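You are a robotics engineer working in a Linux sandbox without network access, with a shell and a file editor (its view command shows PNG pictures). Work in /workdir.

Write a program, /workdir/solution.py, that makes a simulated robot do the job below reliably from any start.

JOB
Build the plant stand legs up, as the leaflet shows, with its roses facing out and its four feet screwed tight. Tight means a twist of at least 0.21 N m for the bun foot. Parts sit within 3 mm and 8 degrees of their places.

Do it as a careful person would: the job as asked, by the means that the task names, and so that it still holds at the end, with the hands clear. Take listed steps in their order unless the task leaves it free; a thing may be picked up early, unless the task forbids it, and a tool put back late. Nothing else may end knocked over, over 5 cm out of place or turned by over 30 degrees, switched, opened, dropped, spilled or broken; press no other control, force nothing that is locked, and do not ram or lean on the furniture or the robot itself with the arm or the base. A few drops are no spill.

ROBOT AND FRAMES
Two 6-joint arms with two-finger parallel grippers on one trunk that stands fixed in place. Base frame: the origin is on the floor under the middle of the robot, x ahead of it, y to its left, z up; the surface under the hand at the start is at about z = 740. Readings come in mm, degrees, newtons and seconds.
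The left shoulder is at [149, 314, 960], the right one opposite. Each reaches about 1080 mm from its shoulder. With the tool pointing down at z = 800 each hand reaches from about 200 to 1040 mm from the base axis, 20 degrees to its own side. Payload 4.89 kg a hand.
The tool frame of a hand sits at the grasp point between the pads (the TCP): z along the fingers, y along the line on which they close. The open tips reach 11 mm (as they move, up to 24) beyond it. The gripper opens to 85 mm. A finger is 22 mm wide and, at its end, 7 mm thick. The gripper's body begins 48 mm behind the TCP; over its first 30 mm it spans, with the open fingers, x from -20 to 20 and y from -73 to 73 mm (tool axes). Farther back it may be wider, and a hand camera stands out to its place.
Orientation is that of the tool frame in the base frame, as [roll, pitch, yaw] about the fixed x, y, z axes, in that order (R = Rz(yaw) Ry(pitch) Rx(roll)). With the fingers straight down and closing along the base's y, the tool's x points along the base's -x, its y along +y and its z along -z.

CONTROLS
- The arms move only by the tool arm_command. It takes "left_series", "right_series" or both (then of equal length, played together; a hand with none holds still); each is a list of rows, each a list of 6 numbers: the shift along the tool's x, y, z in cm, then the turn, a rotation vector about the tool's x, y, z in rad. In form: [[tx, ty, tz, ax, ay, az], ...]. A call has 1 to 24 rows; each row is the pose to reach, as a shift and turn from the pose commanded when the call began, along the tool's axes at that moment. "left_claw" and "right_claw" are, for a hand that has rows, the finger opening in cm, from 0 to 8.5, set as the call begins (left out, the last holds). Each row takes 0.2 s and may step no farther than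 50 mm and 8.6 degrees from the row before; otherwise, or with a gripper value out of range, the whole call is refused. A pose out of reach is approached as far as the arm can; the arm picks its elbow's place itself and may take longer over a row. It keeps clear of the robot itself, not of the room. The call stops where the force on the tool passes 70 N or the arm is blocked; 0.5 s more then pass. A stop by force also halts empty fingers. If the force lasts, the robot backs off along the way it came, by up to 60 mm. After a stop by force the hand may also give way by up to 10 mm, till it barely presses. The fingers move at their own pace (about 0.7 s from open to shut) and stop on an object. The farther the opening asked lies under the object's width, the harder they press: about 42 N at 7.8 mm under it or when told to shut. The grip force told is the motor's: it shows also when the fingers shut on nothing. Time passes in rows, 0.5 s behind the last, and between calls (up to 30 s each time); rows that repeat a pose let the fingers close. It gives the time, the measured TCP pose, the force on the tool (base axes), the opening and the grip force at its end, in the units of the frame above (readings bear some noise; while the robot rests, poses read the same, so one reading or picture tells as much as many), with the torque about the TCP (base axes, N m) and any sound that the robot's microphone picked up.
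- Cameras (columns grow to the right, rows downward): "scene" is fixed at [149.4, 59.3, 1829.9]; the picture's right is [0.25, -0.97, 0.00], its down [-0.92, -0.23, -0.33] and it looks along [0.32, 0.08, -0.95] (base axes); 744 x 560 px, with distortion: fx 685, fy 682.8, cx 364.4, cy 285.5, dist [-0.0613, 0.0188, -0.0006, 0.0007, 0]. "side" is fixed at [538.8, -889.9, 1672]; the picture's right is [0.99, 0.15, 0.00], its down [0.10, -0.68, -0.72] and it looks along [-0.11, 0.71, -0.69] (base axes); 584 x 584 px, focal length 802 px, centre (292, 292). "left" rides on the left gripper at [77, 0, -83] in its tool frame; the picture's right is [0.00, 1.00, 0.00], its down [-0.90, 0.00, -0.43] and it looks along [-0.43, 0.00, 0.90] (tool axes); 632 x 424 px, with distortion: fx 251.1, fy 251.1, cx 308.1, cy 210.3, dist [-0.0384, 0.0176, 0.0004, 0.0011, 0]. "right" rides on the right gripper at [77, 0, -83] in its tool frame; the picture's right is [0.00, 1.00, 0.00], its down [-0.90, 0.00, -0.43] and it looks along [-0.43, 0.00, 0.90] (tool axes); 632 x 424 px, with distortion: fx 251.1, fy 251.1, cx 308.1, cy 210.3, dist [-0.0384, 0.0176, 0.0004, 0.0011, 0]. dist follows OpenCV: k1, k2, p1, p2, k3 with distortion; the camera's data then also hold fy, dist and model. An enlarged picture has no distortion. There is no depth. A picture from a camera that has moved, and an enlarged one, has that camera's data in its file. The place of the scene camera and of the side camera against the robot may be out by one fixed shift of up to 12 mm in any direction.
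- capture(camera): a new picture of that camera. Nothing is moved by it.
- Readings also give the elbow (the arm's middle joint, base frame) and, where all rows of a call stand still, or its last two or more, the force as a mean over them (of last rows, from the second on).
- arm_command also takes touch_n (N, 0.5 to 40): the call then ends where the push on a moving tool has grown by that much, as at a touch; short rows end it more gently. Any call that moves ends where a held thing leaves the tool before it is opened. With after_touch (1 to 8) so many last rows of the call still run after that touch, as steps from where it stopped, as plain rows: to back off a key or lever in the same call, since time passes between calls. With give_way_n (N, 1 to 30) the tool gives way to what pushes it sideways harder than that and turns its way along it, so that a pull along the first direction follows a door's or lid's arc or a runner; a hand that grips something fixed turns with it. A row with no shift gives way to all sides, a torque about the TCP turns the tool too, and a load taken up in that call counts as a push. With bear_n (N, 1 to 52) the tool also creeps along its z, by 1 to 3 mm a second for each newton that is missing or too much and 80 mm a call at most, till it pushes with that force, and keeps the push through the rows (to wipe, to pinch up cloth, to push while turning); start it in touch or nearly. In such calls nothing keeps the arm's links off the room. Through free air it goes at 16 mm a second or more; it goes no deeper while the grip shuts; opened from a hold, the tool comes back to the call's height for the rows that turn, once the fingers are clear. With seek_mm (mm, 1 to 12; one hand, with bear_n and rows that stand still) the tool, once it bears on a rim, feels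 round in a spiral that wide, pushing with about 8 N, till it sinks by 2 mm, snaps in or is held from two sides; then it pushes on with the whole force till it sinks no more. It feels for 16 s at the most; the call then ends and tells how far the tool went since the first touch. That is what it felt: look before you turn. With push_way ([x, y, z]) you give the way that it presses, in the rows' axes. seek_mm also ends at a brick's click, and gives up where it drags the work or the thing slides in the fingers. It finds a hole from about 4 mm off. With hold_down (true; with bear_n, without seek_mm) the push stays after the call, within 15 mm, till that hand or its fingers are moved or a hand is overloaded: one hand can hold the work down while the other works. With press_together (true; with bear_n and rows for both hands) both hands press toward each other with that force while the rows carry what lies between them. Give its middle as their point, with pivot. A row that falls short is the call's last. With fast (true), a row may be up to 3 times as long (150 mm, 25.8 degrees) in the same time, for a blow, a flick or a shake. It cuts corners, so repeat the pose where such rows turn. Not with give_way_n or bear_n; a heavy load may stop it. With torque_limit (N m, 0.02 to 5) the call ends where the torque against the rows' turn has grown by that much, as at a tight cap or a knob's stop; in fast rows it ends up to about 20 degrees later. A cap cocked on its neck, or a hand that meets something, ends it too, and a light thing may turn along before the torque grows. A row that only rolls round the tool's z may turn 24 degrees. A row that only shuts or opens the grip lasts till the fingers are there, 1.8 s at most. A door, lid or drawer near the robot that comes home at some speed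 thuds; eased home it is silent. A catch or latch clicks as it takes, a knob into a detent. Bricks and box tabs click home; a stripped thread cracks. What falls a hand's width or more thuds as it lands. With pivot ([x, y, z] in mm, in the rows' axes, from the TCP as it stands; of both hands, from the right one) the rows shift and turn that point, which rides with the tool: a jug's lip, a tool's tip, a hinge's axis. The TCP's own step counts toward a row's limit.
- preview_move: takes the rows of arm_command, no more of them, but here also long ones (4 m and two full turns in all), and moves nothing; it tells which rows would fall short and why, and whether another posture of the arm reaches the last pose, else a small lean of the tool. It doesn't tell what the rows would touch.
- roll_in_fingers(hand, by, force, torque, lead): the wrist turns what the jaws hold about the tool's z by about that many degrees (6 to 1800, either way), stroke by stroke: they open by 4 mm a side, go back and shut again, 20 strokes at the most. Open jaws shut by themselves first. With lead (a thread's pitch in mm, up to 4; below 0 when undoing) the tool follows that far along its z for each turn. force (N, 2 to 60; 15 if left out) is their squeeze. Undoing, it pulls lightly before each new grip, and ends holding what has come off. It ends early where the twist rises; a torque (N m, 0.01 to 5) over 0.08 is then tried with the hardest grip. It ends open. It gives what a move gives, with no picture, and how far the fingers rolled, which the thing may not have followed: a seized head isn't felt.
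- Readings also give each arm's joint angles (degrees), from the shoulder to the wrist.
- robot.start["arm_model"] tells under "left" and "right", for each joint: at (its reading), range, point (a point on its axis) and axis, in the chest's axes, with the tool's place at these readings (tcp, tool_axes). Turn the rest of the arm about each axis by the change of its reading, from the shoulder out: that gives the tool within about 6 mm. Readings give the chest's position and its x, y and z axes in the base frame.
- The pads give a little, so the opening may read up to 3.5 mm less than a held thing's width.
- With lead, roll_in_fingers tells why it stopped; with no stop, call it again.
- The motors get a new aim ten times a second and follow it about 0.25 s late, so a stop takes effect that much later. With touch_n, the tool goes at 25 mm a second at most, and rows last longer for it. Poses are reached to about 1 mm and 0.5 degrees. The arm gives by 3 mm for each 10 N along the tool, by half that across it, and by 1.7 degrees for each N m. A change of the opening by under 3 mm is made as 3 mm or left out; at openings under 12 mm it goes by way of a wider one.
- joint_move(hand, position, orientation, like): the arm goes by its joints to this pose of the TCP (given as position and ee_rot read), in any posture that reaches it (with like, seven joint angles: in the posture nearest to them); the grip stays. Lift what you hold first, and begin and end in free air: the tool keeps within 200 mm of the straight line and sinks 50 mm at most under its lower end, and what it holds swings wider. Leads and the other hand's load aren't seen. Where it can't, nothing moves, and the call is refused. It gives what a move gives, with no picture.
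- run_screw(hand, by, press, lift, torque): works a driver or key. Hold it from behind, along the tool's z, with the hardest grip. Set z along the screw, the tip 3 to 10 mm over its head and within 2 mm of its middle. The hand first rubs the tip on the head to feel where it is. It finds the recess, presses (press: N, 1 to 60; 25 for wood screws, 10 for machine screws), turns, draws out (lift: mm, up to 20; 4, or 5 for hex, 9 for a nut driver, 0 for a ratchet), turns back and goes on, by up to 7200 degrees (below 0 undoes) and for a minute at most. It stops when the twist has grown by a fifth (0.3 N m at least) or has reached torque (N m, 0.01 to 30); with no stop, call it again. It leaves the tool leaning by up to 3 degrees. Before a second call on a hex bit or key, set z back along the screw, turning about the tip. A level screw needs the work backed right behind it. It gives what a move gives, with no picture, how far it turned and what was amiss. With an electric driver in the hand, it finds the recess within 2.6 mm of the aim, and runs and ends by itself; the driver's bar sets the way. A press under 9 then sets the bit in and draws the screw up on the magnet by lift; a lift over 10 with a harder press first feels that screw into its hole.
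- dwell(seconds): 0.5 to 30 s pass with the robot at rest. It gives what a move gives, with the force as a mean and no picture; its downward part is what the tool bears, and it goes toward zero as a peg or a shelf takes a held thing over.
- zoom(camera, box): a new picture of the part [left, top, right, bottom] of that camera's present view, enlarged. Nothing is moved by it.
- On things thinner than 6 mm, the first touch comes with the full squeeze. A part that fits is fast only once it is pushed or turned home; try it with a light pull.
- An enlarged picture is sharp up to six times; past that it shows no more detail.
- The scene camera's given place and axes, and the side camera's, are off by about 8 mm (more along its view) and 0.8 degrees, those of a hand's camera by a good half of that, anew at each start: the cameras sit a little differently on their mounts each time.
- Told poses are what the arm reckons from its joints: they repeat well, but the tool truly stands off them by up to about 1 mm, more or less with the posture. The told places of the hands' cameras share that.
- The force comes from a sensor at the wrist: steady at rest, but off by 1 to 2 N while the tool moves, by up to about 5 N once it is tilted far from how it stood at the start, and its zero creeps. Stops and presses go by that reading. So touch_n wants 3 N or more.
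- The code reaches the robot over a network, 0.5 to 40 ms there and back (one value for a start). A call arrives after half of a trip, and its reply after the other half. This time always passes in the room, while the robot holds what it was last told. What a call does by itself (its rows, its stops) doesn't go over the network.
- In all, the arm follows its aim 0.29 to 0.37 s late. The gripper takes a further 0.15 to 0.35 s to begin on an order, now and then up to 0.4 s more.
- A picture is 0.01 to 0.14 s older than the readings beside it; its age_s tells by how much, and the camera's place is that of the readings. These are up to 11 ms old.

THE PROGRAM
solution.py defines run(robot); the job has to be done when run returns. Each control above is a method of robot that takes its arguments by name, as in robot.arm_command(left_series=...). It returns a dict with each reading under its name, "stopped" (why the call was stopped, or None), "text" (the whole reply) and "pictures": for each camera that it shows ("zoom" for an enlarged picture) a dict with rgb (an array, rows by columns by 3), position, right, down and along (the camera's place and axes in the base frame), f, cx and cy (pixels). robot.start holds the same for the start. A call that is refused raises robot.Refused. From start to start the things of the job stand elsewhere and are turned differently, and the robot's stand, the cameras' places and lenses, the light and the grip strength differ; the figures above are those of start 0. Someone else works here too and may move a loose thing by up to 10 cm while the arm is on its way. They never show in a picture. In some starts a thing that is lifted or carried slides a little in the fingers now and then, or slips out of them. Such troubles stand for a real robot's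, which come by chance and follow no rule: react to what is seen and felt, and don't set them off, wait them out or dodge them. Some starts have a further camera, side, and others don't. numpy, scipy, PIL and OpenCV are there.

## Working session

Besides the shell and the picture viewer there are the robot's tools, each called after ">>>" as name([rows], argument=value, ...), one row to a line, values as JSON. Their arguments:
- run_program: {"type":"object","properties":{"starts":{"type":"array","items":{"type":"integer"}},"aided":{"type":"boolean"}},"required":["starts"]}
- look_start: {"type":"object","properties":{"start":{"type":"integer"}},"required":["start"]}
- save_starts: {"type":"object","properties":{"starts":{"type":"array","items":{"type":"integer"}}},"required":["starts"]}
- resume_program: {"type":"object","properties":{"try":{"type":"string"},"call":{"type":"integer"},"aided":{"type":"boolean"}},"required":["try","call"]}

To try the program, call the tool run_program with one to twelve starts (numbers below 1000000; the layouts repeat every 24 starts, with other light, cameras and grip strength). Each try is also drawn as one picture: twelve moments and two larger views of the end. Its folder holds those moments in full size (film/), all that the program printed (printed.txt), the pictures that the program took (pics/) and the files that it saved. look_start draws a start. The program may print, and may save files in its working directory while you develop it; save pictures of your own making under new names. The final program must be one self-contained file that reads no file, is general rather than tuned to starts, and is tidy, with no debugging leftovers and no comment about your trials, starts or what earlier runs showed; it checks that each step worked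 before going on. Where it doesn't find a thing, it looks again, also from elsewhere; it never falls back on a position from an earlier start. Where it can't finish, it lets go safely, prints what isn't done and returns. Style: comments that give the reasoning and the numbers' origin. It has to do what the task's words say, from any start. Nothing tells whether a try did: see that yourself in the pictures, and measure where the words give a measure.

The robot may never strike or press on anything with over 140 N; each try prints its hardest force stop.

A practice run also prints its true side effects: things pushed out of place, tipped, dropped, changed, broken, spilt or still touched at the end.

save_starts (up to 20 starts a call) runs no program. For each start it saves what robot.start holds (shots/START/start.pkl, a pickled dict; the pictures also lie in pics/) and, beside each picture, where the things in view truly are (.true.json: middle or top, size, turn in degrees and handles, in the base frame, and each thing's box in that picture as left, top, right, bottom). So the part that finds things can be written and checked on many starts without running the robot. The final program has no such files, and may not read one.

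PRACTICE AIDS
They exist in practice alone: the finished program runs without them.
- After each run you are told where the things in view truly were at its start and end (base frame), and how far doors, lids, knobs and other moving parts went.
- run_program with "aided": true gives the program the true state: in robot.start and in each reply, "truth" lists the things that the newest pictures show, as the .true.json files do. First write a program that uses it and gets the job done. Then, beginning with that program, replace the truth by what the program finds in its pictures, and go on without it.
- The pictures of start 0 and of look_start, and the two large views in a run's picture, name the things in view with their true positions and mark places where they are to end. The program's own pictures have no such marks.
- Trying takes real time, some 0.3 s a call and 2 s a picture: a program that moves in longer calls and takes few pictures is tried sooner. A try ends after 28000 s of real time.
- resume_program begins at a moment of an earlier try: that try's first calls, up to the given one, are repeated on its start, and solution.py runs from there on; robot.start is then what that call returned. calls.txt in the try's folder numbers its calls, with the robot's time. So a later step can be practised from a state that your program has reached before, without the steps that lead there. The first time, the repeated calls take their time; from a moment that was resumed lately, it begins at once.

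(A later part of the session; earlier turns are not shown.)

```bash
cd /workdir; wc -l src/*; cat src/65_survey.py
```

```text
    17 src/00_head.py
    81 src/10_geom.py
   145 src/20_shapes.py
    75 src/25_parts.py
   268 src/30_vision.py
   228 src/40_arm.py
   182 src/50_rig.py
    92 src/60_bench.py
   401 src/65_survey.py
   146 src/70_site.py
   325 src/75_plan.py
   204 src/80_crew.py
   142 src/85_work.py
   352 src/90_build.py
  2658 total


# ---------------------------------------------------------------- finding things in a picture

class Kind:
    """A kind of thing: its shape and paint, how many there are, and the ways in which it can rest.

    A rest is (tilts, period): turns that give about the same outline, and after how many degrees
    about the vertical that outline repeats (0 for a round one). The first rest is the usual one.
    `least` is the share of its lines that a picture has to show for the thing to count as found.
    """

    def __init__(self, name, shape, paint, count, rests, least=0.5):
        self.name, self.shape, self.paint, self.count, self.least = name, shape, paint, count, least
        self.skin = shape.skin(6)
        self.rests = [([self.resting(T) for T in tilts], period) for tilts, period in rests]

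    def resting(self, tilt):
        """The pose, tilted so, that puts the middle over the origin and the lowest point at its height."""
        x, y, _ = apply(tilt, self.shape.middle * [0, 0, 1])
        return shift(-x, -y, -apply(tilt, self.shape.hull)[:, 2].min()) @ tilt

    def nearest_rest(self, pose):
        """The rest that it would most nearly fall into from a pose."""
        return max((T @ S for tilts, _ in self.rests for T in tilts for S in SAME[self]), key=lambda T: T[2, :3] @ pose[2, :3])


class Thing:
    def __init__(self, kind, pose, support=1.0):
        self.kind, self.shape, self.pose, self.support = kind, kind.shape, pose, support
        # Once the thing is built in: where it belongs and where it was seen, in the stand's frame.
        self.seat = self.place = None
        # How often it has been gripped, and the (hand, hold) of each try that went amiss.
        self.times_gripped, self.mishaps = 0, []
        # Whether it has fallen since it was last seen, and whether it was found leaning on something.
        self.lost = self.askew = False

    @property
    def middle(self):
        return apply(self.pose, self.shape.middle)

    def solid(self, margin):
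        return EASEL if self.kind is SHEET else self.shape, self.pose, margin


def turns(step):
    return [turn("z", a) for a in range(0, 360, step)]


def spun(tilts, *angles):
    return [turn("z", a) @ T for T in tilts for a in angles]


LEVEL, FLIPPED = np.eye(4), turn("x", 180)
RAIL_FLIP = shift(z=RAIL_HEIGHT) @ FLIPPED
TOP = Kind("top", STAND, "top", 1, [([LEVEL], 90)])
PEGS = Kind("peg board", PEG_BOARD, "wood", 1, [([LEVEL], 90)], 0.3)
RACKS = Kind("rack", RACK, "wood", 1, [([LEVEL], 180)], 0.25)
SHEET = Kind("leaflet", LEAFLET, "white", 1, [([turn("z", -90) @ turn("x", LEAFLET_SLOPE)], 360)])
BLOCKS = Kind("corner block", BLOCK, "white", 4,
              [([LEVEL], 90), (spun([turn("x", 90), turn("x", -90)], 0, 180), 180)], 0.6)
APRONS = Kind("apron", APRON, "white", 4, [([LEVEL], 180), ([turn("x", -90), turn("x", 90)], 180)])
# A leg lies on its beads, its narrow end 3 degrees down.
LEGS = Kind("leg", LEG, "white", 4, [([LEVEL], 0), (spun([turn("y", 92.5)], 0, 180), 180), ([FLIPPED], 0)], 0.48)
RAILS = Kind("cross rail", RAIL, "green", 2, [([LEVEL, FLIPPED], 180), (spun([turn("x", 90)], 0, 180), 180)])
FEET = Kind("bun foot", FOOT, "white", 4, [([LEVEL], 0), ([FLIPPED], 0), ([turn("y", 90)], 360)], 0.66)
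PARTS, LONG = (BLOCKS, APRONS, LEGS, RAILS, FEET), (APRONS, RAILS)
# Turns that leave each part as it was.
SAME = {BLOCKS: [LEVEL, shift(z=BLOCK_HEIGHT) @ turn("z", 90) @ FLIPPED], LEGS: turns(12), FEET: turns(12), RAILS: turns(180),
        APRONS: [LEVEL, shift(z=APRON_HEIGHT) @ turn("y", 180)]}


class TopView:
    """A picture laid out flat on the bench and sorted by paint: +1 is that paint, -1 is not, 0 is not known."""

    CELL, ORIGIN = 1.5, np.array([-30.0, -KIT_WIDTH])

    def __init__(self, view, bench):
        self.view, self.bench = view, bench
        cells = grid(np.arange(-30, BENCH_DEPTH + 30, self.CELL), np.arange(-KIT_WIDTH, 30, self.CELL))
        points = apply(bench, cells)
        self.seen = view.clear(points) & (BENCH.distance(cells - [0, 0, 15]) < -3)
        if view.camera in HANDS:
            # Far off, a hand's camera sees the bench too coarsely and too flat.
            self.seen &= view.pixel(points) < 2.3
        tone = tones(view.colours(points))
        shade, warmth, green = np.moveaxis(tone - self._top_tone(tone), -1, 0)
        # Measured against the bench: white paint is 0.1 to 0.2 warmer, the top's pine 0.40, the holders' wood 0.54.
        wood, painted = ramp(warmth, 0.25, 0.35), ramp(green, 0.07, 0.13)
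        bright = ramp(shade + 1.5 * np.clip(warmth, 0, 0.2), 0.15, 0.45)
        # A white face in the shade is no brighter than the bench, but tinted otherwise.
        shaded = 0.55 * ramp(np.hypot(warmth, 2 * green), 0.04, 0.09)
        paints = {"white": np.maximum(bright * (1 - painted), shaded) * (1 - wood), "green": painted * (1 - wood),
                  "wood": wood, "top": bright * (1 - painted) * ramp(-warmth, -0.56, -0.48)}
        self.paints = {name: np.float32((2 * share - 1) * self.seen) for name, share in paints.items()}
        self.paints["wood"][paints["white"] > 0.5] = 0
        # Shadows darken the bench but hardly tint it.
        self.strange = self.seen & ((shade > 0.3) | (shade < -0.9) | (np.hypot(warmth / 2, green) > 0.1))

    def _top_tone(self, tone):
        """The tone that the bare bench has round each cell, followed from its shaded parts into the lamp's light."""
        coarse, seen = tone[::4, ::4], self.seen[::4, ::4]
        if not seen.any():
            return tone
        local = usual = np.median(coarse[seen & (coarse[..., 0] <= np.percentile(coarse[seen][:, 0], 30))], 0)
        for darker, brighter in [(-1, 0.3)] + [(-0.35, 0.2)] * 6:
            off = coarse - local
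            bare = seen & (norm(off[..., 1:]) < 0.07) & (off[..., 0] > darker) & (off[..., 0] < brighter)
            layers = np.float32(np.dstack([coarse, bare]) * bare[..., None])
            sums = cv2.GaussianBlur(layers, (0, 0), 4) + 0.03 * cv2.GaussianBlur(layers, (0, 0), 15)
            local = (sums[..., :3] + 1e-5 * usual) / (sums[..., 3:] + 1e-5)
        return cv2.resize(local, tone.shape[1::-1])

    def cell(self, points):
        """Row and column at which points show."""
        eye, points = apply(inverse(self.bench), self.view.eye), apply(inverse(self.bench), points)
        flat = eye[:2] + (points[..., :2] - eye[:2]) * eye[2] / np.maximum(eye[2] - points[..., 2:], 20)
        return (flat - self.ORIGIN) / self.CELL

    def frame(self, cell):
        """A frame on the bench at a row and column."""
        return self.bench @ shift(*(self.ORIGIN + self.CELL * np.array(cell)))

    def draw(self, mask, shape, T, corner=(0, 0)):
        for piece in shape.pieces:
            outline = np.rint(16 * (self.cell(apply(T, piece)) - corner)[:, ::-1]).astype(np.int32)
            cv2.fillConvexPoly(mask, cv2.convexHull(outline), 1, shift=4)
        return mask

    def blank(self, thing):
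        """What a known thing covers says nothing about others, but parts do show against bare wood."""
        def outline(shape, border):
            mask = self.draw(np.zeros(self.seen.shape, np.uint8), shape, thing.pose)
            return cv2.dilate(mask, np.ones((border, border), np.uint8)) > 0

        self.paints["wood"][outline(thing.shape, 3)] = 0
        if thing.kind.paint != "wood":
            painted = outline(STAND_RIM if thing.kind is TOP else thing.shape, 3)
            self.paints["white"][painted] = self.paints["green"][painted] = 0
        self.strange &= ~outline(thing.shape, 9)

    def votes(self, paint, points):
        """What the picture says of the rays through a two-dimensional array of points."""
        cells = np.float32(self.cell(points))
        return cv2.remap(self.paints[paint], cells[..., 1], cells[..., 0], cv2.INTER_LINEAR)

    def suspects(self, kinds):
        """Points at which there is enough unexplained paint for one of these kinds."""
        return [self.frame(bounds.mean(0))[:3, 3] for paint in sorted({kind.paint for kind in kinds})
                for bounds in self.patches(paint, 400) if norm(np.ptp(bounds, axis=0)) * self.CELL < 330]

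    def patches(self, paint, least):
        """Bounds (rows, columns) of the patches of a paint that cover at least that area."""
        mask = cv2.morphologyEx(np.uint8(self.paints[paint] > 0.2), cv2.MORPH_OPEN, np.ones((3, 3), np.uint8))
        # Aprons cut the rack into pieces.
        bridge = 33 if paint == "wood" else 3
        stats = cv2.connectedComponentsWithStats(cv2.dilate(mask, np.ones((bridge, bridge), np.uint8)))[2][1:]
        return [np.array([[y, x], [y + h, x + w]]) for x, y, w, h, area in stats if area * self.CELL ** 2 >= least]

    def match(self, kind, tilt, yaws, bounds):
        """The pose at which a thing's outline best covers its paint within bounds, and a merit up to 1."""
        middle, best = bounds.mean(0), (-1.0, None)
        for yaw in yaws:
            T = self.frame(middle) @ turn("z", yaw) @ tilt
            cells = self.cell(apply(T, kind.shape.hull))
            corner = np.floor(cells.min(0)) - 3
            inside = self.draw(np.zeros(np.int32(cells.max(0) - corner) + 5, np.uint8), kind.shape, T, corner)
            rim = cv2.dilate(inside, np.ones((5, 5), np.uint8)) - inside
            # The outline may slide till its middle is at the bounds' edge; a rim of other colours counts for it.
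            size = np.array(inside.shape)
            low, high = bounds[0] - size // 2, bounds[1] + size // 2 + 1
            window = cv2.getRectSubPix(self.paints[kind.paint], tuple((high - low)[::-1].tolist()),
                                       tuple(((low + high - 1) / 2)[::-1].tolist()))
            template = np.float32(0.7 * inside / inside.sum() - 0.3 * rim / rim.sum())
            _, merit, _, at = cv2.minMaxLoc(cv2.matchTemplate(window, template, cv2.TM_CCORR))
            if merit > best[0]:
                best = merit, self.frame(middle + low + at[::-1] - corner) @ turn("z", yaw)
        return best


def yaws_for(kind, period):
    """Yaws so close that the ends of the thing are never more than 3 mm off."""
    return np.linspace(0, period, int(np.radians(period) * kind.shape.radius / 6) + 1, endpoint=False)


def lying_freedom(mm, degrees):
    """A thing on a level surface can shift along it and turn about the vertical."""
    return spreads([mm, mm, 0.2], [0.1, 0.1, degrees])


def find_things(top, kinds, known, wanted, tumbled=False, refuted=()):
    """Explain the picture's patches, the likeliest first; adds to `known` and gives what it found.

    `wanted` maps each kind to how many are missing. With `tumbled`, rests other than the usual count too.
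    `refuted` are things that a closer look has not borne out.
    """
    found, tried, proposals = [], [], {}
    while True:
        offers = []
        for kind in (k for k in kinds if wanted[k] > sum(t.kind is k for t in found)):
            size = np.sort(np.ptp(kind.shape.bounds, axis=0))
            for bounds in top.patches(kind.paint, 0.3 * size[0] * size[1]):
                if norm(np.ptp(bounds, axis=0)) * top.CELL < 0.45 * size[1 + (size[2] > 100)]:
                    continue
                for n, (tilts, period) in enumerate(kind.rests if tumbled else kind.rests[:1 + (kind is LEGS)]):
                    key = (kind, n, bounds.tobytes())
                    if key not in proposals:
                        proposals[key] = top.match(kind, tilts[0], yaws_for(kind, period), bounds)
                    if proposals[key][0] > 0.25 and key not in tried:
                        offers.append((proposals[key][0], key, tilts, proposals[key][1]))
        if not offers:
            return found
        _, key, tilts, frame = max(offers, key=lambda offer: offer[0])
        # Several kinds may cover the same spot about equally well; their edges decide.
        rivals = [o for o in offers if norm(o[3][:2, 3] - frame[:2, 3]) < 40 and o[0] > proposals[key][0] - 0.15]
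        tried += [o[1] for o in rivals]
        thing = max((confirm(top.view, key[0], frame, tilts, known) for _, key, tilts, frame in rivals), key=lambda t: t.support)
        least = thing.kind.least + 0.25 * any(t.kind is thing.kind and norm(t.middle - thing.middle) < 12 for t in refuted)
        if thing.support > least and not any(overlap(thing, other) for other in known):
            found.append(thing)
            known.append(thing)
            top.blank(thing)
            tried = [k for k in tried if k not in [o[1] for o in rivals] or k[0] is thing.kind]


def overlap(a, b):
    shape, T, _ = b.solid(0.0)
    points = np.vstack([a.kind.skin, a.shape.middle + 0.5 * (a.shape.hull - a.shape.middle)])
    return shape.distance(apply(inverse(T) @ a.pose, points)).min() < -4


def confirm(view, kind, frame, tilts, known):
    """The best edge fit of a thing whose outline shows at this frame on the bench."""
    for base in known:
        if base.kind in (PEGS, RACKS) and kind in PARTS:
            # What would cut into a board stands on it, and so is nearer to the camera than it seemed.
            board, skin = base.shape.boxes[0], apply(inverse(base.pose) @ frame @ tilts[0], kind.skin)
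            if np.any(np.all((skin[:, :2] > board[0, :2] + 4) & (skin[:, :2] < board[1, :2] - 4), 1) & (skin[:, 2] < board[1, 2])):
                ray = view.eye - frame[:3, 3]
                frame = shift(*ray * board[1, 2] / ray[2]) @ frame
                break
    others = screens(known, frame[:3, 3])
    return max((examine(view, kind, frame @ tilt, lying_freedom(4, 6), 5, others) for tilt in tilts), key=lambda t: t.support)


def examine(view, kind, T, freedom, reach, others):
    """Fit a loose thing to its edges, and again if it then proves to be turned the other way round."""
    T, support = fit([view], kind.shape, T, freedom, reach, others)
    turned = right_way_round(view, kind, T, others)
    if apart(T, turned)[1] > 1:
        T, support = fit([view], kind.shape, turned, freedom, 2.5, others)
    return Thing(kind, T, support)


def likely_poses(tops, kind, centre, solids):
    """Poses near a point on the bench in which a part best fills the room that its paint takes in several views."""
    def merits(turned, middles):
        index = np.rint((points @ turned.as_matrix().transpose(0, 2, 1) + middles[:, None] - origin) / step).astype(int)
        return evidence[tuple(np.clip(index, 0, np.array(evidence.shape) - 1).T)].mean(0)

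    step, origin, random = 3.0, centre - [180, 180, 6], np.random.default_rng(0)
    cells = origin + step * np.moveaxis(np.mgrid[:121, :121, :76], 0, -1)
    votes = np.array([top.votes(kind.paint, cells.reshape(121 * 121, -1, 3)) for top in tops])
    # A view that shows something else there outweighs two that show the paint.
    evidence = np.minimum(votes, 2 * votes).mean(0).reshape(cells.shape[:3])
    for shape, T, _ in solids:
        near = (evidence > -1) & (norm(cells - apply(T, shape.middle)) < shape.radius)
        evidence[near] -= 2 * (shape.distance(apply(inverse(T), cells[near])) < -1)
    evidence = np.pad(evidence[1:-1, 1:-1, 1:-1], 1, constant_values=-1)
    if evidence.max() < 0.3:
        return []
    points = 0.92 * (random.choice(kind.skin, 90) - kind.shape.middle)
    levers = np.sqrt(np.mean(norm(points)[:, None] ** 2 - points ** 2, 0))
    # The best of many random poses each climb on by ever smaller random steps.
    turned, middles = Rotation.random(15000, random), random.choice(cells[evidence > 0.6 * evidence.max()], 15000)
    best = np.argsort(-merits(turned, middles))[:40]
    for stride in np.geomspace(8, 0.8, 16):
        steps = stride * random.normal(size=(40 * 60, 6)) * (np.arange(40 * 60) % 60 > 0)[:, None]
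        turned = turned[np.repeat(best, 60)] * Rotation.from_rotvec(steps[:, 3:] / levers)
        middles = middles[np.repeat(best, 60)] + steps[:, :3]
        scores = merits(turned, middles)
        best = 60 * np.arange(40) + scores.reshape(40, 60).argmax(1)
    return [from_twist(np.r_[middles[k], turned[k].as_rotvec()]) @ shift(*-kind.shape.middle)
            for k in best[np.argsort(-scores[best])] if scores[k] > max(0.2, scores.max() - 0.15)]


def find_askew(tops, kind, centre, known):
    """A part that lies on, in or against other things, from several views; or None."""
    views, others = [top.view for top in tops if top.view.camera in HANDS], screens(known, centre)
    solids = [thing.solid(0.0) for thing in known] + [(BENCH, tops[0].bench, 0.0)]
    found = []
    for T in likely_poses(tops, kind, centre, solids)[:20]:
        for reach in (10, 4):
            T, support = fit(views, kind.shape, T, spreads([reach / 2] * 3, [reach] * 3), reach, others)
        found.append(Thing(kind, T, support))
    found = [thing for thing in found if thing.support > kind.least and not any(overlap(thing, other) for other in known)]
    return max(found, key=lambda thing: thing.support, default=None)


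def refit_held(views, shape, T, others, mm, degrees, reach):
    """Fit a part that sits between the pads, where it can only slide and turn; gives the proof and the pose."""
    pads = views[0].tool @ PADS
    T = fit(views, shape, T, spreads([mm, 0.6, mm], [0.4, degrees, 0.4]), reach, others, pads)[0]
    return Edges(views[0], shape, T, 1.2, others).proof(pads, [0, 2, 4]), T


def find_held(view, shape, T, others, drops, tips):
    """Look for a part in the fingers at pose T, and where it would be after these drops and tips."""
    def merit(proof, U):
        # The best of fifty starts gains a little by chance alone, and one camera tells depth poorly.
        return proof - 0.04 - 0.004 * min(sum(apart(inverse(T) @ pads, inverse(U) @ pads)), 25)

    pads = view.tool @ PADS
    proof, _ = refit_held([view], shape, T, others, 1.0, 1.0, 2.5)
    if proof > 0.9:
        return proof, T
    starts = [shift(z=-drop) @ pads @ turn("y", tip) @ inverse(pads) @ T for drop in drops for tip in tips]
    moved = max((refit_held([view], shape, U, others, 2.0, 4.0, 3.5) for U in starts), key=lambda found: merit(*found))
    return moved if merit(*moved) > proof else (proof, T)


def screens(things, point, *without):
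    """The solids that may hide what stands at a point."""
    return [t.solid(0.5) for t in things if t not in without and norm(t.middle - point) < t.shape.radius + 300]


def right_way_round(view, kind, T, others):
    """A part's outline hardly tells where its slots, its rose or its notch are; look at those alone."""
    if kind is BLOCKS and T[2, 2] > 0.7:
        poses = [T @ turn("z", a) for a in (0, 90, 180, 270)]
        return poses[np.argmax([Edges(view, SLOT_RIMS, U, 1.2, others).support() + 0.12 * (U is poses[0]) for U in poses])]
    if kind is APRONS:
        poses = [T, T @ turn("z", 180)]
        return poses[np.argmax([rose_sign(view, U, others) for U in poses])]
    if kind is RAILS and abs(T[2, 2]) > 0.7:
        upright = T if T[2, 2] > 0 else T @ RAIL_FLIP
        notched = shows_notch(view, upright, others)
        return T if notched is None else upright if notched else upright @ RAIL_FLIP
    return T


def rose_sign(view, T, others):
    """Above 0 where the rose's place shows pink, below 0 where it is in plain sight and doesn't."""
    points = apply(T, np.array(list(itertools.product(range(-6, 7, 2), (-7, -8, -9), range(14, 26, 2)))))
    seen = view.clear(points) & in_sight(view.eye, points, [(APRON_BODY, T, 0.0), *others])
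    if seen.sum() < 12:
        return 0.0
    # The rose is 0.25 less green than the white paint round it.
    paint = np.median(tones(view.colours(apply(T, grid(np.arange(-48, 49, 4.0), np.array([-3.0, 3.0]), APRON_HEIGHT))))[..., 2])
    pink = paint - np.percentile(tones(view.colours(points[None, seen]))[0, :, 2], 15)
    return (pink - 0.08) * seen.mean()


def shows_notch(view, T, others):
    """Whether a rail's upper face has steps across it near its middle; None where that is hidden."""
    x = np.arange(-45, 45.1, 0.5)
    points = apply(T, grid(x, np.arange(-4, 5.0), RAIL_HEIGHT))
    middle = (np.abs(x) > 6) & (np.abs(x) < 15)
    seen = view.clear(points[:, 4]) & in_sight(view.eye, points[:, 4], others)
    if not seen[middle].all():
        return None
    shade = tones(view.colours(points))[..., 0].mean(1)
    steps = np.abs(np.roll(shade, 2) - np.roll(shade, -2))
    return steps[middle].max() > 0.04 + 2 * np.median(steps[seen])


def find_top(view, bench):
    """The stand's top; a camera that isn't calibrated yet shows it a little too high, low or tilted."""
    top = TopView(view, bench)
    area = np.int32((np.array([[80, -KIT_WIDTH + 100], [BACK_ROW - 40, -100]]) - top.ORIGIN) / top.CELL)
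    T = top.match(TOP, LEVEL, yaws_for(TOP, 90), area)[1]
    for reach in (8, 3):
        T, support = fit([view], STAND, T, spreads([8, 8, 10], [0.8, 0.8, 4]), reach)
    ray = view.eye - T[:3, 3]
    return Thing(TOP, shift(*T[:3, 3] + ray * (bench[2, 3] - T[2, 3]) / ray[2]) @ turn("z", heading(T[:3, 0])), support)


def find_leaflet(top):
    """The sheet's lower edge: bench in front, white behind it, over the sheet's width."""
    strip = Kind("strip", Shape(hidden=[box(0, 12, -210, 210, 0, 0.1)]), "white", 1, [])
    bounds = np.int32((np.array([[BACK_ROW - 40, -800], [BACK_ROW + 90, -210]]) - top.ORIGIN) / top.CELL)
    _, frame = top.match(strip, LEVEL, np.arange(-10, 11), bounds)
    T = frame @ turn("z", -90) @ turn("x", LEAFLET_SLOPE)
    # Wipe out the printed lines, which would pass for the sheet's edges.
    plain = copy.copy(top.view)
    plain.rgb = cv2.morphologyEx(plain.rgb, cv2.MORPH_CLOSE, np.ones((9, 9), np.uint8))
    for reach in (14, 5):
        T, support = fit([plain], LEAFLET, T, lying_freedom(10, 1.5), reach)
    return Thing(SHEET, T, support)


def find_clutter(top):
    """Boxes round whatever else stands on the bench."""
    mask = cv2.morphologyEx(np.uint8(top.strange), cv2.MORPH_OPEN, np.ones((7, 7), np.uint8))
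    boxes = []
    for x, y, w, h, area in cv2.connectedComponentsWithStats(mask)[2][1:]:
        (u0, v0), (u1, v1) = top.ORIGIN + top.CELL * np.array([[y, x], [y + h, x + w]])
        # One view doesn't tell heights: large things in the back row count as leaflets, the rest as jars.
        if area * top.CELL ** 2 > 300:
            boxes.append(box(u0, u1, v0, v1, 0, 265 if u1 > BACK_ROW + 60 and area * top.CELL ** 2 > 4000 else 65))
    return [(Shape(hidden=[b]), top.bench, 3.0) for b in boxes]
```

```bash
cd /workdir; cat src/30_vision.py src/85_work.py
```

```text
# ---------------------------------------------------------------- pictures and edge fitting

class View:
    """A picture with its camera. `mounts` holds each camera's measured offset from its told place."""

    def __init__(self, camera, picture, mounts):
        self.camera, self.mounts = camera, mounts
        self.rgb = cv2.GaussianBlur(picture["rgb"].astype(np.float32), (0, 0), 0.8)
        self.open = picture.get("open", np.ones(self.rgb.shape[:2], np.uint8))
        self.focal = np.array([picture["f"], picture.get("fy", picture["f"])])
        # Picture coordinates count from the first pixel's corner, array indices from its middle.
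        self.centre = np.array([picture["cx"], picture["cy"]]) - 0.5
        self.lens = picture.get("dist")
        self.told = shift(*picture["position"])
        axes = np.c_[picture["right"], picture["down"], picture["along"]]
        self.told[:3, :3] = Rotation.from_matrix(axes).as_matrix()
        self.slack = np.eye(4)

    @property
    def pose(self):
        return self.told @ self.mounts[self.camera] @ self.slack

    @property
    def eye(self):
        return self.pose[:3, 3]

    def project(self, points):
        q = apply(inverse(self.pose), points)
        xy = q[..., :2] / np.maximum(q[..., 2:], 1.0)
        if self.lens is not None:
            k1, k2, p1, p2, k3 = self.lens
            x, y = np.clip(xy[..., 0], -3, 3), np.clip(xy[..., 1], -3, 3)
            r = x * x + y * y
            gain = 1 + r * (k1 + r * (k2 + r * k3))
            xy = np.stack([x * gain + 2 * p1 * x * y + p2 * (r + 2 * x * x),
                           y * gain + p1 * (r + 2 * y * y) + 2 * p2 * x * y], -1)
        return xy * self.focal + self.centre

    def shows(self, points, border=3):
        uv = self.project(points)
        return np.all((uv >= border) & (uv < np.array(self.rgb.shape[1::-1]) - 1 - border), -1)

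    def clear(self, points):
        """Which points are in the picture and not behind the robot."""
        uv = np.clip(np.rint(self.project(points)), 0, np.array(self.open.shape[::-1]) - 1).astype(int)
        return self.shows(points) & (self.open[uv[..., 1], uv[..., 0]] > 0)

    def cover(self, points):
        """Mark the outline round these points as hidden by the robot."""
        points = points[apply(inverse(self.pose), points)[:, 2] > 10]
        if len(points) > 2:
            cv2.fillConvexPoly(self.open, cv2.convexHull(np.rint(self.project(points)).astype(np.int32)), 0)

    def cover_fingers(self, opening, margin):
        """For a hand's camera: mark its own fingers, and nothing else, as in the way."""
        self.open[:] = 1
        for b in finger_boxes(opening):
            self.cover(apply(self.tool, corners(b + [[-margin], [margin]])))

    def colours(self, points):
        """Colours at a two-dimensional array of points."""
        uv = self.project(points).astype(np.float32)
        return cv2.remap(self.rgb, uv[..., 0], uv[..., 1], cv2.INTER_LINEAR, borderMode=cv2.BORDER_REPLICATE)

    def pixel(self, points):
        """Size of a pixel at these points."""
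        return apply(inverse(self.pose), points)[..., 2] / self.focal[0]


def in_sight(eye, points, solids):
    """Which points no solid (shape, pose, margin) hides from the eye."""
    rays, depth = unit(eye - points), norm(eye - points)
    free = np.ones(len(points), bool)
    for shape, T, margin in solids:
        offset = apply(T, shape.middle) - points
        along = np.sum(offset * rays, 1)
        reach = shape.radius + max(margin, 0)
        near = free & (norm(offset - along[:, None] * rays) < reach) & (along > -reach)
        if not near.any():
            continue
        # March from where each ray enters the shape's bounding box, in strides that cannot skip a rod.
        U = inverse(T)
        p, d = apply(U, points[near]), rays[near] @ U[:3, :3].T
        grown = shape.bounds + max(margin, 0) * np.array([[-1], [1]])
        t = (grown[:, None] - p) / np.where(np.abs(d) < 1e-9, 1e-9, d)
        first, last = np.maximum(t.min(0).max(1), 0), np.minimum(t.max(0).min(1), depth[near] - 15)
        cut = last > first
        if cut.any():
            first, last = first[cut, None], last[cut, None]
            steps = first + (last - first) * np.linspace(0, 1, int((last - first).max() / 3) + 4)
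            blocked = shape.distance(p[cut, None] + steps[..., None] * d[cut, None]).min(1) < margin
            free[np.flatnonzero(near)[cut][blocked]] = False
    return free


class Edges:
    """The lines of a shape that a view should show, and the picture's contrast across each of them."""

    def __init__(self, view, shape, T, reach, others=()):
        points, tangents = shape.lines(apply(inverse(T), view.eye))
        points, tangents = apply(T, points), tangents @ T[:3, :3].T
        keep = view.clear(points)
        keep[keep] = in_sight(view.eye, points[keep], [(shape, T, -0.35), *others])
        across = np.cross(tangents, unit(view.eye - points))
        keep &= norm(across) > 0.25
        self.points, self.across, tangents = points[keep], unit(across[keep]), tangents[keep]
        self.pixel = view.pixel(self.points)
        if len(self.points) < 8:
            self.points, self.across, self.pixel = self.points[:0], self.across[:0], self.pixel[:0]
            self.offsets, self.contrast = np.linspace(-1, 1, 5), np.zeros((0, 5))
            return
        pixel = np.median(self.pixel)
        reach = max(reach, 3 * pixel)
        stride = max(pixel / 2, reach / 40)
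        self.offsets = np.arange(-int(reach / stride) - 2, int(reach / stride) + 3) * stride
        # Contrast is taken over about two pixels, and averaged along the line against the grain.
        gap = max(1, int(round(pixel / stride)))
        samples = self.points[:, None] + self.offsets[:, None] * self.across[:, None]
        slide = tangents[:, None] * min(1.5 * pixel, 0.7)
        colour = sum(view.colours(samples + k * slide) for k in (-1, 0, 1)) / 3
        self.contrast = np.zeros(samples.shape[:2])
        self.contrast[:, gap:-gap] = norm(colour[:, 2 * gap:] - colour[:, :-2 * gap]) / np.sqrt(3)

    def nearest(self, spread):
        """Offset of the likeliest edge at each point, and how clear it is (0 where there is none)."""
        c = self.contrast
        peak = np.zeros(c.shape, bool)
        # Under 5 grey levels a step is no more than the cameras' grain.
        peak[:, 1:-1] = (c[:, 1:-1] >= c[:, :-2]) & (c[:, 1:-1] > c[:, 2:]) & (c[:, 1:-1] > 5) & (c[:, :-2] * c[:, 2:] > 0)
        spread = np.maximum(spread, 1.2 * self.pixel)[:, None]
        merit = peak * np.sqrt(c) * np.exp(-0.5 * (self.offsets / spread) ** 2)
        rows, k = np.arange(len(c)), np.clip(merit.argmax(1), 1, c.shape[1] - 2)
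        low, mid, high = c[rows, k - 1], c[rows, k], c[rows, k + 1]
        fine = np.clip((low - high) / np.minimum(2 * (low - 2 * mid + high), -1e-6), -0.5, 0.5)
        offset = self.offsets[k] + fine * (self.offsets[1] - self.offsets[0])
        return offset, (merit[rows, k] > 0.02) * np.minimum(mid / 20, 1)

    def slopes(self, frame):
        """How far each edge moves across itself for a twist of the shape in that frame."""
        U = inverse(frame)
        across = self.across @ U[:3, :3].T
        return np.c_[across, np.cross(apply(U, self.points), across)]

    def equations(self, spread):
        """Offsets and their weights; edges far beyond the spread are taken for something else's."""
        offset, clear = self.nearest(spread)
        noise = np.hypot(0.12, 0.3 * self.pixel)
        return offset, clear / noise ** 2 / (1 + (offset / np.maximum(0.6 * spread, noise)) ** 2) ** 2

    def matches(self):
        """How well the picture shows each point's line where it should be, from 0 to 1."""
        offset, clear = self.nearest(0.4)
        return (np.abs(offset) < np.maximum(0.55, 0.8 * self.pixel)) * np.sqrt(clear)

    def support(self):
        return float(np.mean(self.matches())) if len(self.points) else 0.0

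    def proof(self, frame, directions):
        """The support, with each point counted by how much it tells about these directions of a twist.

        A long edge says nothing about a slide along it, and must not outvote the short ones across.
        """
        slopes = self.slopes(frame)[:, directions]
        leverage = np.sum(slopes @ np.linalg.inv(slopes.T @ slopes + 0.05 * np.eye(len(directions))) * slopes, 1)
        return float(self.matches() @ leverage) / max(leverage.sum(), 2)


def spreads(mm, degrees):
    return np.maximum(np.r_[mm, np.radians(degrees)], 1e-6)


def fit(views, shape, T, freedom, reach, others=(), frame=None):
    """Move a shape from pose T onto its edges in the views; gives the pose and its support.

    `freedom` says how far it may have shifted and turned, along the axes of `frame` (by default the
    base's axes at the shape's middle); `reach` is how far from T its edges are looked for.
    """
    frame = shift(*apply(T, shape.middle)) if frame is None else frame
    twist = np.zeros(6)

    def moved():
        return frame @ from_twist(twist) @ inverse(frame) @ T

    if reach > 2:
        twist = _best_jump([Edges(v, shape, T, 1.6 * reach, others) for v in views], frame, freedom, reach)
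    for spread in [s for s in (4.0, 3.0, 2.2) if s < reach / 3] + [1.5, 1.0, 0.6, 0.4, 0.3]:
        normal, pull = np.diag(freedom ** -2), -twist / freedom ** 2
        for view in views:
            edges = Edges(view, shape, moved(), 2.5 * spread, others)
            offset, weight = edges.equations(spread)
            slopes = edges.slopes(shift(*frame[:3, :3] @ twist[:3]) @ frame)
            # Neighbouring points err alike, so a view counts as some 30 separate readings.
            weight = weight * min(1, 30 / max(len(weight), 1))
            normal += slopes.T @ (slopes * weight[:, None])
            pull += slopes.T @ (offset * weight)
        twist = twist + np.linalg.solve(normal, pull)
    edges = [Edges(v, shape, moved(), 1.2, others) for v in views]
    count = sum(len(e.points) for e in edges)
    return moved(), sum(e.support() * len(e.points) for e in edges) / max(count, 20)


def _best_jump(edge_sets, frame, freedom, reach):
    """Try a grid of twists over the three freest directions; gives the one that meets most edges."""
    edge_sets = [e for e in edge_sets if len(e.points)]
    if not edge_sets:
        return np.zeros(6)
    slopes = [e.slopes(frame) for e in edge_sets]
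    lever = np.maximum(np.percentile(np.abs(np.vstack(slopes)), 90, 0), 1e-3)
    span = np.minimum(2.5 * freedom * lever, reach)
    axes = [np.zeros(1)] * 6
    for k in np.argsort(-span)[:3]:
        n = min(int(span[k] / 0.7), 8)
        axes[k] = np.linspace(-1, 1, 2 * n + 1) * (n > 0) * span[k] / lever[k]
    twists = np.stack(np.meshgrid(*axes, indexing="ij"), -1).reshape(-1, 6)
    merit = np.zeros(len(twists))
    for edges, slope in zip(edge_sets, slopes):
        stride = edges.offsets[1] - edges.offsets[0]
        strength = np.sqrt(np.clip(edges.contrast - 4, 0, 40)).astype(np.float32)
        width = 2 * int(max(0.35, reach / 20) / stride) + 1
        strength = cv2.dilate(strength, np.ones((1, width), np.uint8))
        rows = np.arange(0, len(slope), 1 + len(slope) // 250)
        at = np.rint((twists @ slope[rows].T - edges.offsets[0]) / stride).astype(int)
        merit += strength[rows, np.clip(at, 0, strength.shape[1] - 1)].mean(1) * len(slope)
    return twists[np.argmax(merit * (1 - 0.01 * np.sum((twists / freedom) ** 2, 1)))]


def adjust_mounts(views, things, mounts, doubts, table):
    """Refine the cameras' mounts, the things' places and the table's height together; gives that height.

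    `things` are (shape, pose) lists that are changed in place; `doubts` maps each camera to be
    refined to how far off its mount may be.
    """
    cameras = list(doubts)
    first_view = 6 * len(cameras)
    first_thing = first_view + 6 * len(views)
    # The arm stands off its told pose by up to 1 mm, which differs from view to view.
    view_doubts = [spreads([0.3] * 3, [0.03] * 3) if v.camera in HANDS else np.full(6, 1e-6) for v in views]
    doubt = np.concatenate([doubts[c] for c in cameras] + view_doubts + [[20, 20, 0.2]] * len(things) + [[1.0]])
    total = np.zeros(len(doubt))
    total[first_view:first_thing] = np.concatenate([to_twist(view.slack) for view in views])
    for spread in (2.0, 1.2, 0.7, 0.4, 0.3):
        normal, pull = np.diag(doubt ** -2), -total / doubt ** 2
        for (i, view), (j, (shape, T)) in itertools.product(enumerate(views), enumerate(things)):
            others = [(s, U, 0.5) for k, (s, U) in enumerate(things) if k != j]
            edges = Edges(view, shape, T, 2.5 * spread, others)
            offset, weight = edges.equations(spread)
            slopes = np.zeros((len(offset), len(doubt)))
            own = edges.slopes(shift(*T[:3, 3]))
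            slopes[:, first_thing + 3 * j:first_thing + 3 * j + 3], slopes[:, -1] = own[:, [0, 1, 5]], own[:, 2]
            slopes[:, first_view + 6 * i:first_view + 6 * i + 6] = -edges.slopes(view.pose)
            if view.camera in cameras:
                k = 6 * cameras.index(view.camera)
                slopes[:, k:k + 6] = -edges.slopes(view.pose)
            normal += slopes.T @ (slopes * weight[:, None]) / 5
            pull += slopes.T @ (offset * weight) / 5
        step = np.linalg.solve(normal, pull)
        total += step
        for k, camera in enumerate(cameras):
            mounts[camera] = mounts[camera] @ from_twist(step[6 * k:6 * k + 6])
        for i, view in enumerate(views):
            view.slack = view.slack @ from_twist(step[first_view + 6 * i:first_view + 6 * i + 6])
        for j, thing in enumerate(things):
            x, y, yaw = step[first_thing + 3 * j:first_thing + 3 * j + 3]
            at = thing[1][:3, 3]
            thing[1] = shift(*(at + [x, y, step[-1]])) @ turn("z", np.degrees(yaw)) @ shift(*-at) @ thing[1]
    return table + total[-1]



# ---------------------------------------------------------------- picking up and putting down

class Handler(Crew):
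    """Grips parts, keeps track of how they sit in the fingers, and lets them go."""

    def go(self, hand, poses, **options):
        stopped = self.rig.play(hand, poses, **options)
        if stopped:
            raise Trouble(f"the {hand} hand stopped: {stopped}")

    def move(self, hand, goal, stride=25.0, **options):
        self.go(hand, straight(self.rig.aim[hand], goal, stride), **options)

    def line_up(self, hand, goal):
        """Come down to a pose more exactly than one move does; gives the aim's offset, or None after a touch."""
        offset = np.eye(4)
        for attempt in range(4):
            if attempt:
                # The joints stick by up to a millimetre, so a small correction needs a fresh run-up.
                self.move(hand, raised(goal, 7) @ offset)
            if self.rig.glide(hand, goal @ offset, 5.0, touch_n=6):
                return None
            miss = inverse(self.rig.pose(hand)) @ goal
            sideways = norm((goal[:3, 3] - self.rig.pose(hand)[:3, 3])[:2])
            if sideways + apart(LEVEL, miss)[1] < 0.4:
                break
            offset = offset @ blend(LEVEL, miss, 0.8)
        return offset

    def pick(self, part, grip):
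        """Look at a part from close by, grip it and lift it; gives False if the grip has to be planned anew."""
        rig, site, hand, hold = self.rig, self.site, grip.hand, grip.hold
        self.travel(hand, grip.way()[-1], hold.opening, grip.out[-1][2])
        view = self.look(hand, part.pose, part.shape.bounds, 22)
        seen = examine(view, part.kind, part.pose, spreads([3, 3, 0.3], [0.2, 0.2, 3]), 6, site.screens(part))
        if seen.support < part.kind.least:
            part.lost = True
            site.refuted.append(part)
            raise Trouble(f"the {part.kind.name} is no longer where it was")
        change, offset, part.pose = seen.pose @ inverse(part.pose), seen.middle - part.middle, seen.pose
        if norm(offset) > 5 or apart(LEVEL, change)[1] > 8:
            return False
        # In a tight spot the hand keeps the direction that was found to be free.
        grip = Grip(hand, hold, (change if hold in HOLDS[part.kind] else shift(*offset)) @ grip.pose, grip.out)
        self.move(hand, grip.way()[-1])
        self.go(hand, grip.way(5.0)[-2::-1], touch_n=7)
        # The fingers draw the part into their middle and square with their pads.
        miss = inverse(rig.pose(hand)) @ grip.tool
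        opening = rig.grip(hand, hold.shut)
        if not hold.least < opening < hold.width + 4:
            rig.grip(hand, hold.opening)
            raise Trouble(f"the fingers shut to {opening:.0f} mm on the {part.kind.name}")
        site.loads[hand] = Load(part, hold, shift(miss[0, 3], 0, miss[2, 3]) @ inverse(hold.tool))
        part.times_gripped += 1
        self.go(hand, grip.way(8.0)[1:])
        self.sight_held(hand)
        return True

    def _look_at_held(self, hand, bounds=None, border=0.0):
        view = self.look(hand, None if bounds is None else self.rig.pose(hand) @ self.site.loads[hand].seated, bounds, border)
        view.cover_fingers(self.rig.opening(hand), 0.3)
        return view

    def sight_held(self, hand, closely=False):
        """Measure how the part sits in the fingers; gives whether it was found there."""
        load, tool = self.site.loads[hand], self.rig.pose(hand)
        part, shape, before = load.part, load.part.shape, tool @ load.seated
        if load.hold not in HOLDS[part.kind]:
            return False
        views, others = [self._look_at_held(hand, shape.bounds, 14)], self.site.screens(part)
        proof, T = find_held(views[0], shape, before, others, range(-4, 29, 4), range(-14, 15, 7))
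        if proof < 0.7:
            # Held off its middle, a part may have swung till it hangs straight down.
            lever = apply(inverse(PADS) @ load.seated, shape.middle)
            tips = np.sign(np.cross(lever, -tool[2, :3])[1]) * np.arange(21, 92, 7)
            far_proof, U = find_held(self._look_at_held(hand), shape, T, others, (0, 6, 12), tips)
            proof, T = (far_proof, U) if apart(T, U)[1] > 10 else (proof, T)
        if proof < 0.45:
            return False
        if closely:
            T = refit_held(views, shape, T, others, 1.0, 1.0, 2.5)[1]
            load.seated = inverse(tool) @ T
            # A long part fills the picture, so its two ends get enlarged ones of their own.
            for end in (0, 1) if part.kind in LONG else ():
                bounds = shape.bounds.copy()
                bounds[1 - end, 0] = 0.8 * bounds[end, 0]
                if views[0].clear(apply(T, corners(bounds))).any():
                    views.append(self._look_at_held(hand, bounds, 3))
            T = refit_held(views[1:] or views, shape, T, others, 1.0, 1.0, 1.5)[1]
        part.pose, load.seated = T, inverse(tool) @ T
        return True

    def let_go(self, hand):
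        self.rig.grip(hand, self.site.loads.pop(hand).hold.opening)

    def way_down(self, grip):
        """Tool poses that take the held part from its first touch of the bench to lying as planned."""
        load, room = self.site.loads[grip.hand], self._room(grip.hand, NO_ARM)
        hull, pivot = load.part.shape.hull, (inverse(load.seated) @ PADS)[:3, 3]
        # The hand leans to undo a tip in the fingers, as far as there is room for that.
        for share in (1.0, 0.7, 0.4, 0.0):
            tool = blend(grip.tool, load.tool_for(grip.pose), share)
            tool = shift(*apply(grip.pose, pivot) - (tool @ PADS)[:3, 3]) @ tool
            if room.gap_along([tool, raised(tool, HOVER + 10)], hand_skin(load.hold.opening)) > -1:
                break
        # The bench undoes the rest: the part rolls down about its lowest corner, turning between the pads.
        hanging = tool @ load.seated
        heel = hull[np.argmin(apply(hanging, hull)[:, 2] + 0.3 * apply(grip.pose, hull)[:, 2])]
        poses = [blend(hanging, grip.pose, share) for share in np.linspace(0, 1, int(apart(hanging, grip.pose)[1] / 2) + 1)]
        return [shift(*(T - grip.pose)[:3, :3] @ (pivot - heel)) @ tool for T in poses]

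    def set_down(self, grip):
        """Put the held part on the bench."""
        rig, hand, part = self.rig, grip.hand, self.site.loads[grip.hand].part
        self.travel(hand, raised(self.way_down(grip)[0], HOVER), below=HOVER)
        self.sight_held(hand)
        way = self.way_down(grip)
        self.move(hand, raised(way[0], max(rig.aim[hand][2, 3] - way[0][2, 3], 15)))
        rig.glide(hand, raised(way[0], 6), 5.0, touch_n=7)
        if len(way) > 3:
            rig.glide(hand, raised(way[0], -3), 1.0, touch_n=4)
            miss = rig.pose(hand)[:3, 3] - way[0][:3, 3] - UP
            rig.play(hand, [shift(*share * miss) @ T for share, T in zip(np.linspace(1, 0, len(way)), way)], touch_n=15)
        rig.glide(hand, raised(way[-1], -3), 1.0, touch_n=4)
        self.let_go(hand)
        part.pose, part.askew = grip.pose, False
        self.move(hand, raised(rig.aim[hand], HOVER), 18.0)
        if self.site.stands_still(self.look(hand, part.pose, part.shape.bounds, 22), part) is False:
            part.lost = True
            raise Trouble(f"the {part.kind.name} has not stayed where it was put")

    def put_back(self, hand):
        """Find the held part a place on the bench, resting as it did before."""
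        load = self.site.loads[hand]
        part = load.part
        plan = Planner(self.rig, self.site).set_down(
            part, [Grip(hand, load.hold, part.pose)], [part.kind.nearest_rest(load.origin), part.kind.resting(load.origin)], lambda pose: 0.0)
        if not plan:
            raise Trouble(f"there is no room to put the {part.kind.name} down")
        self.set_down(plan[2])
```

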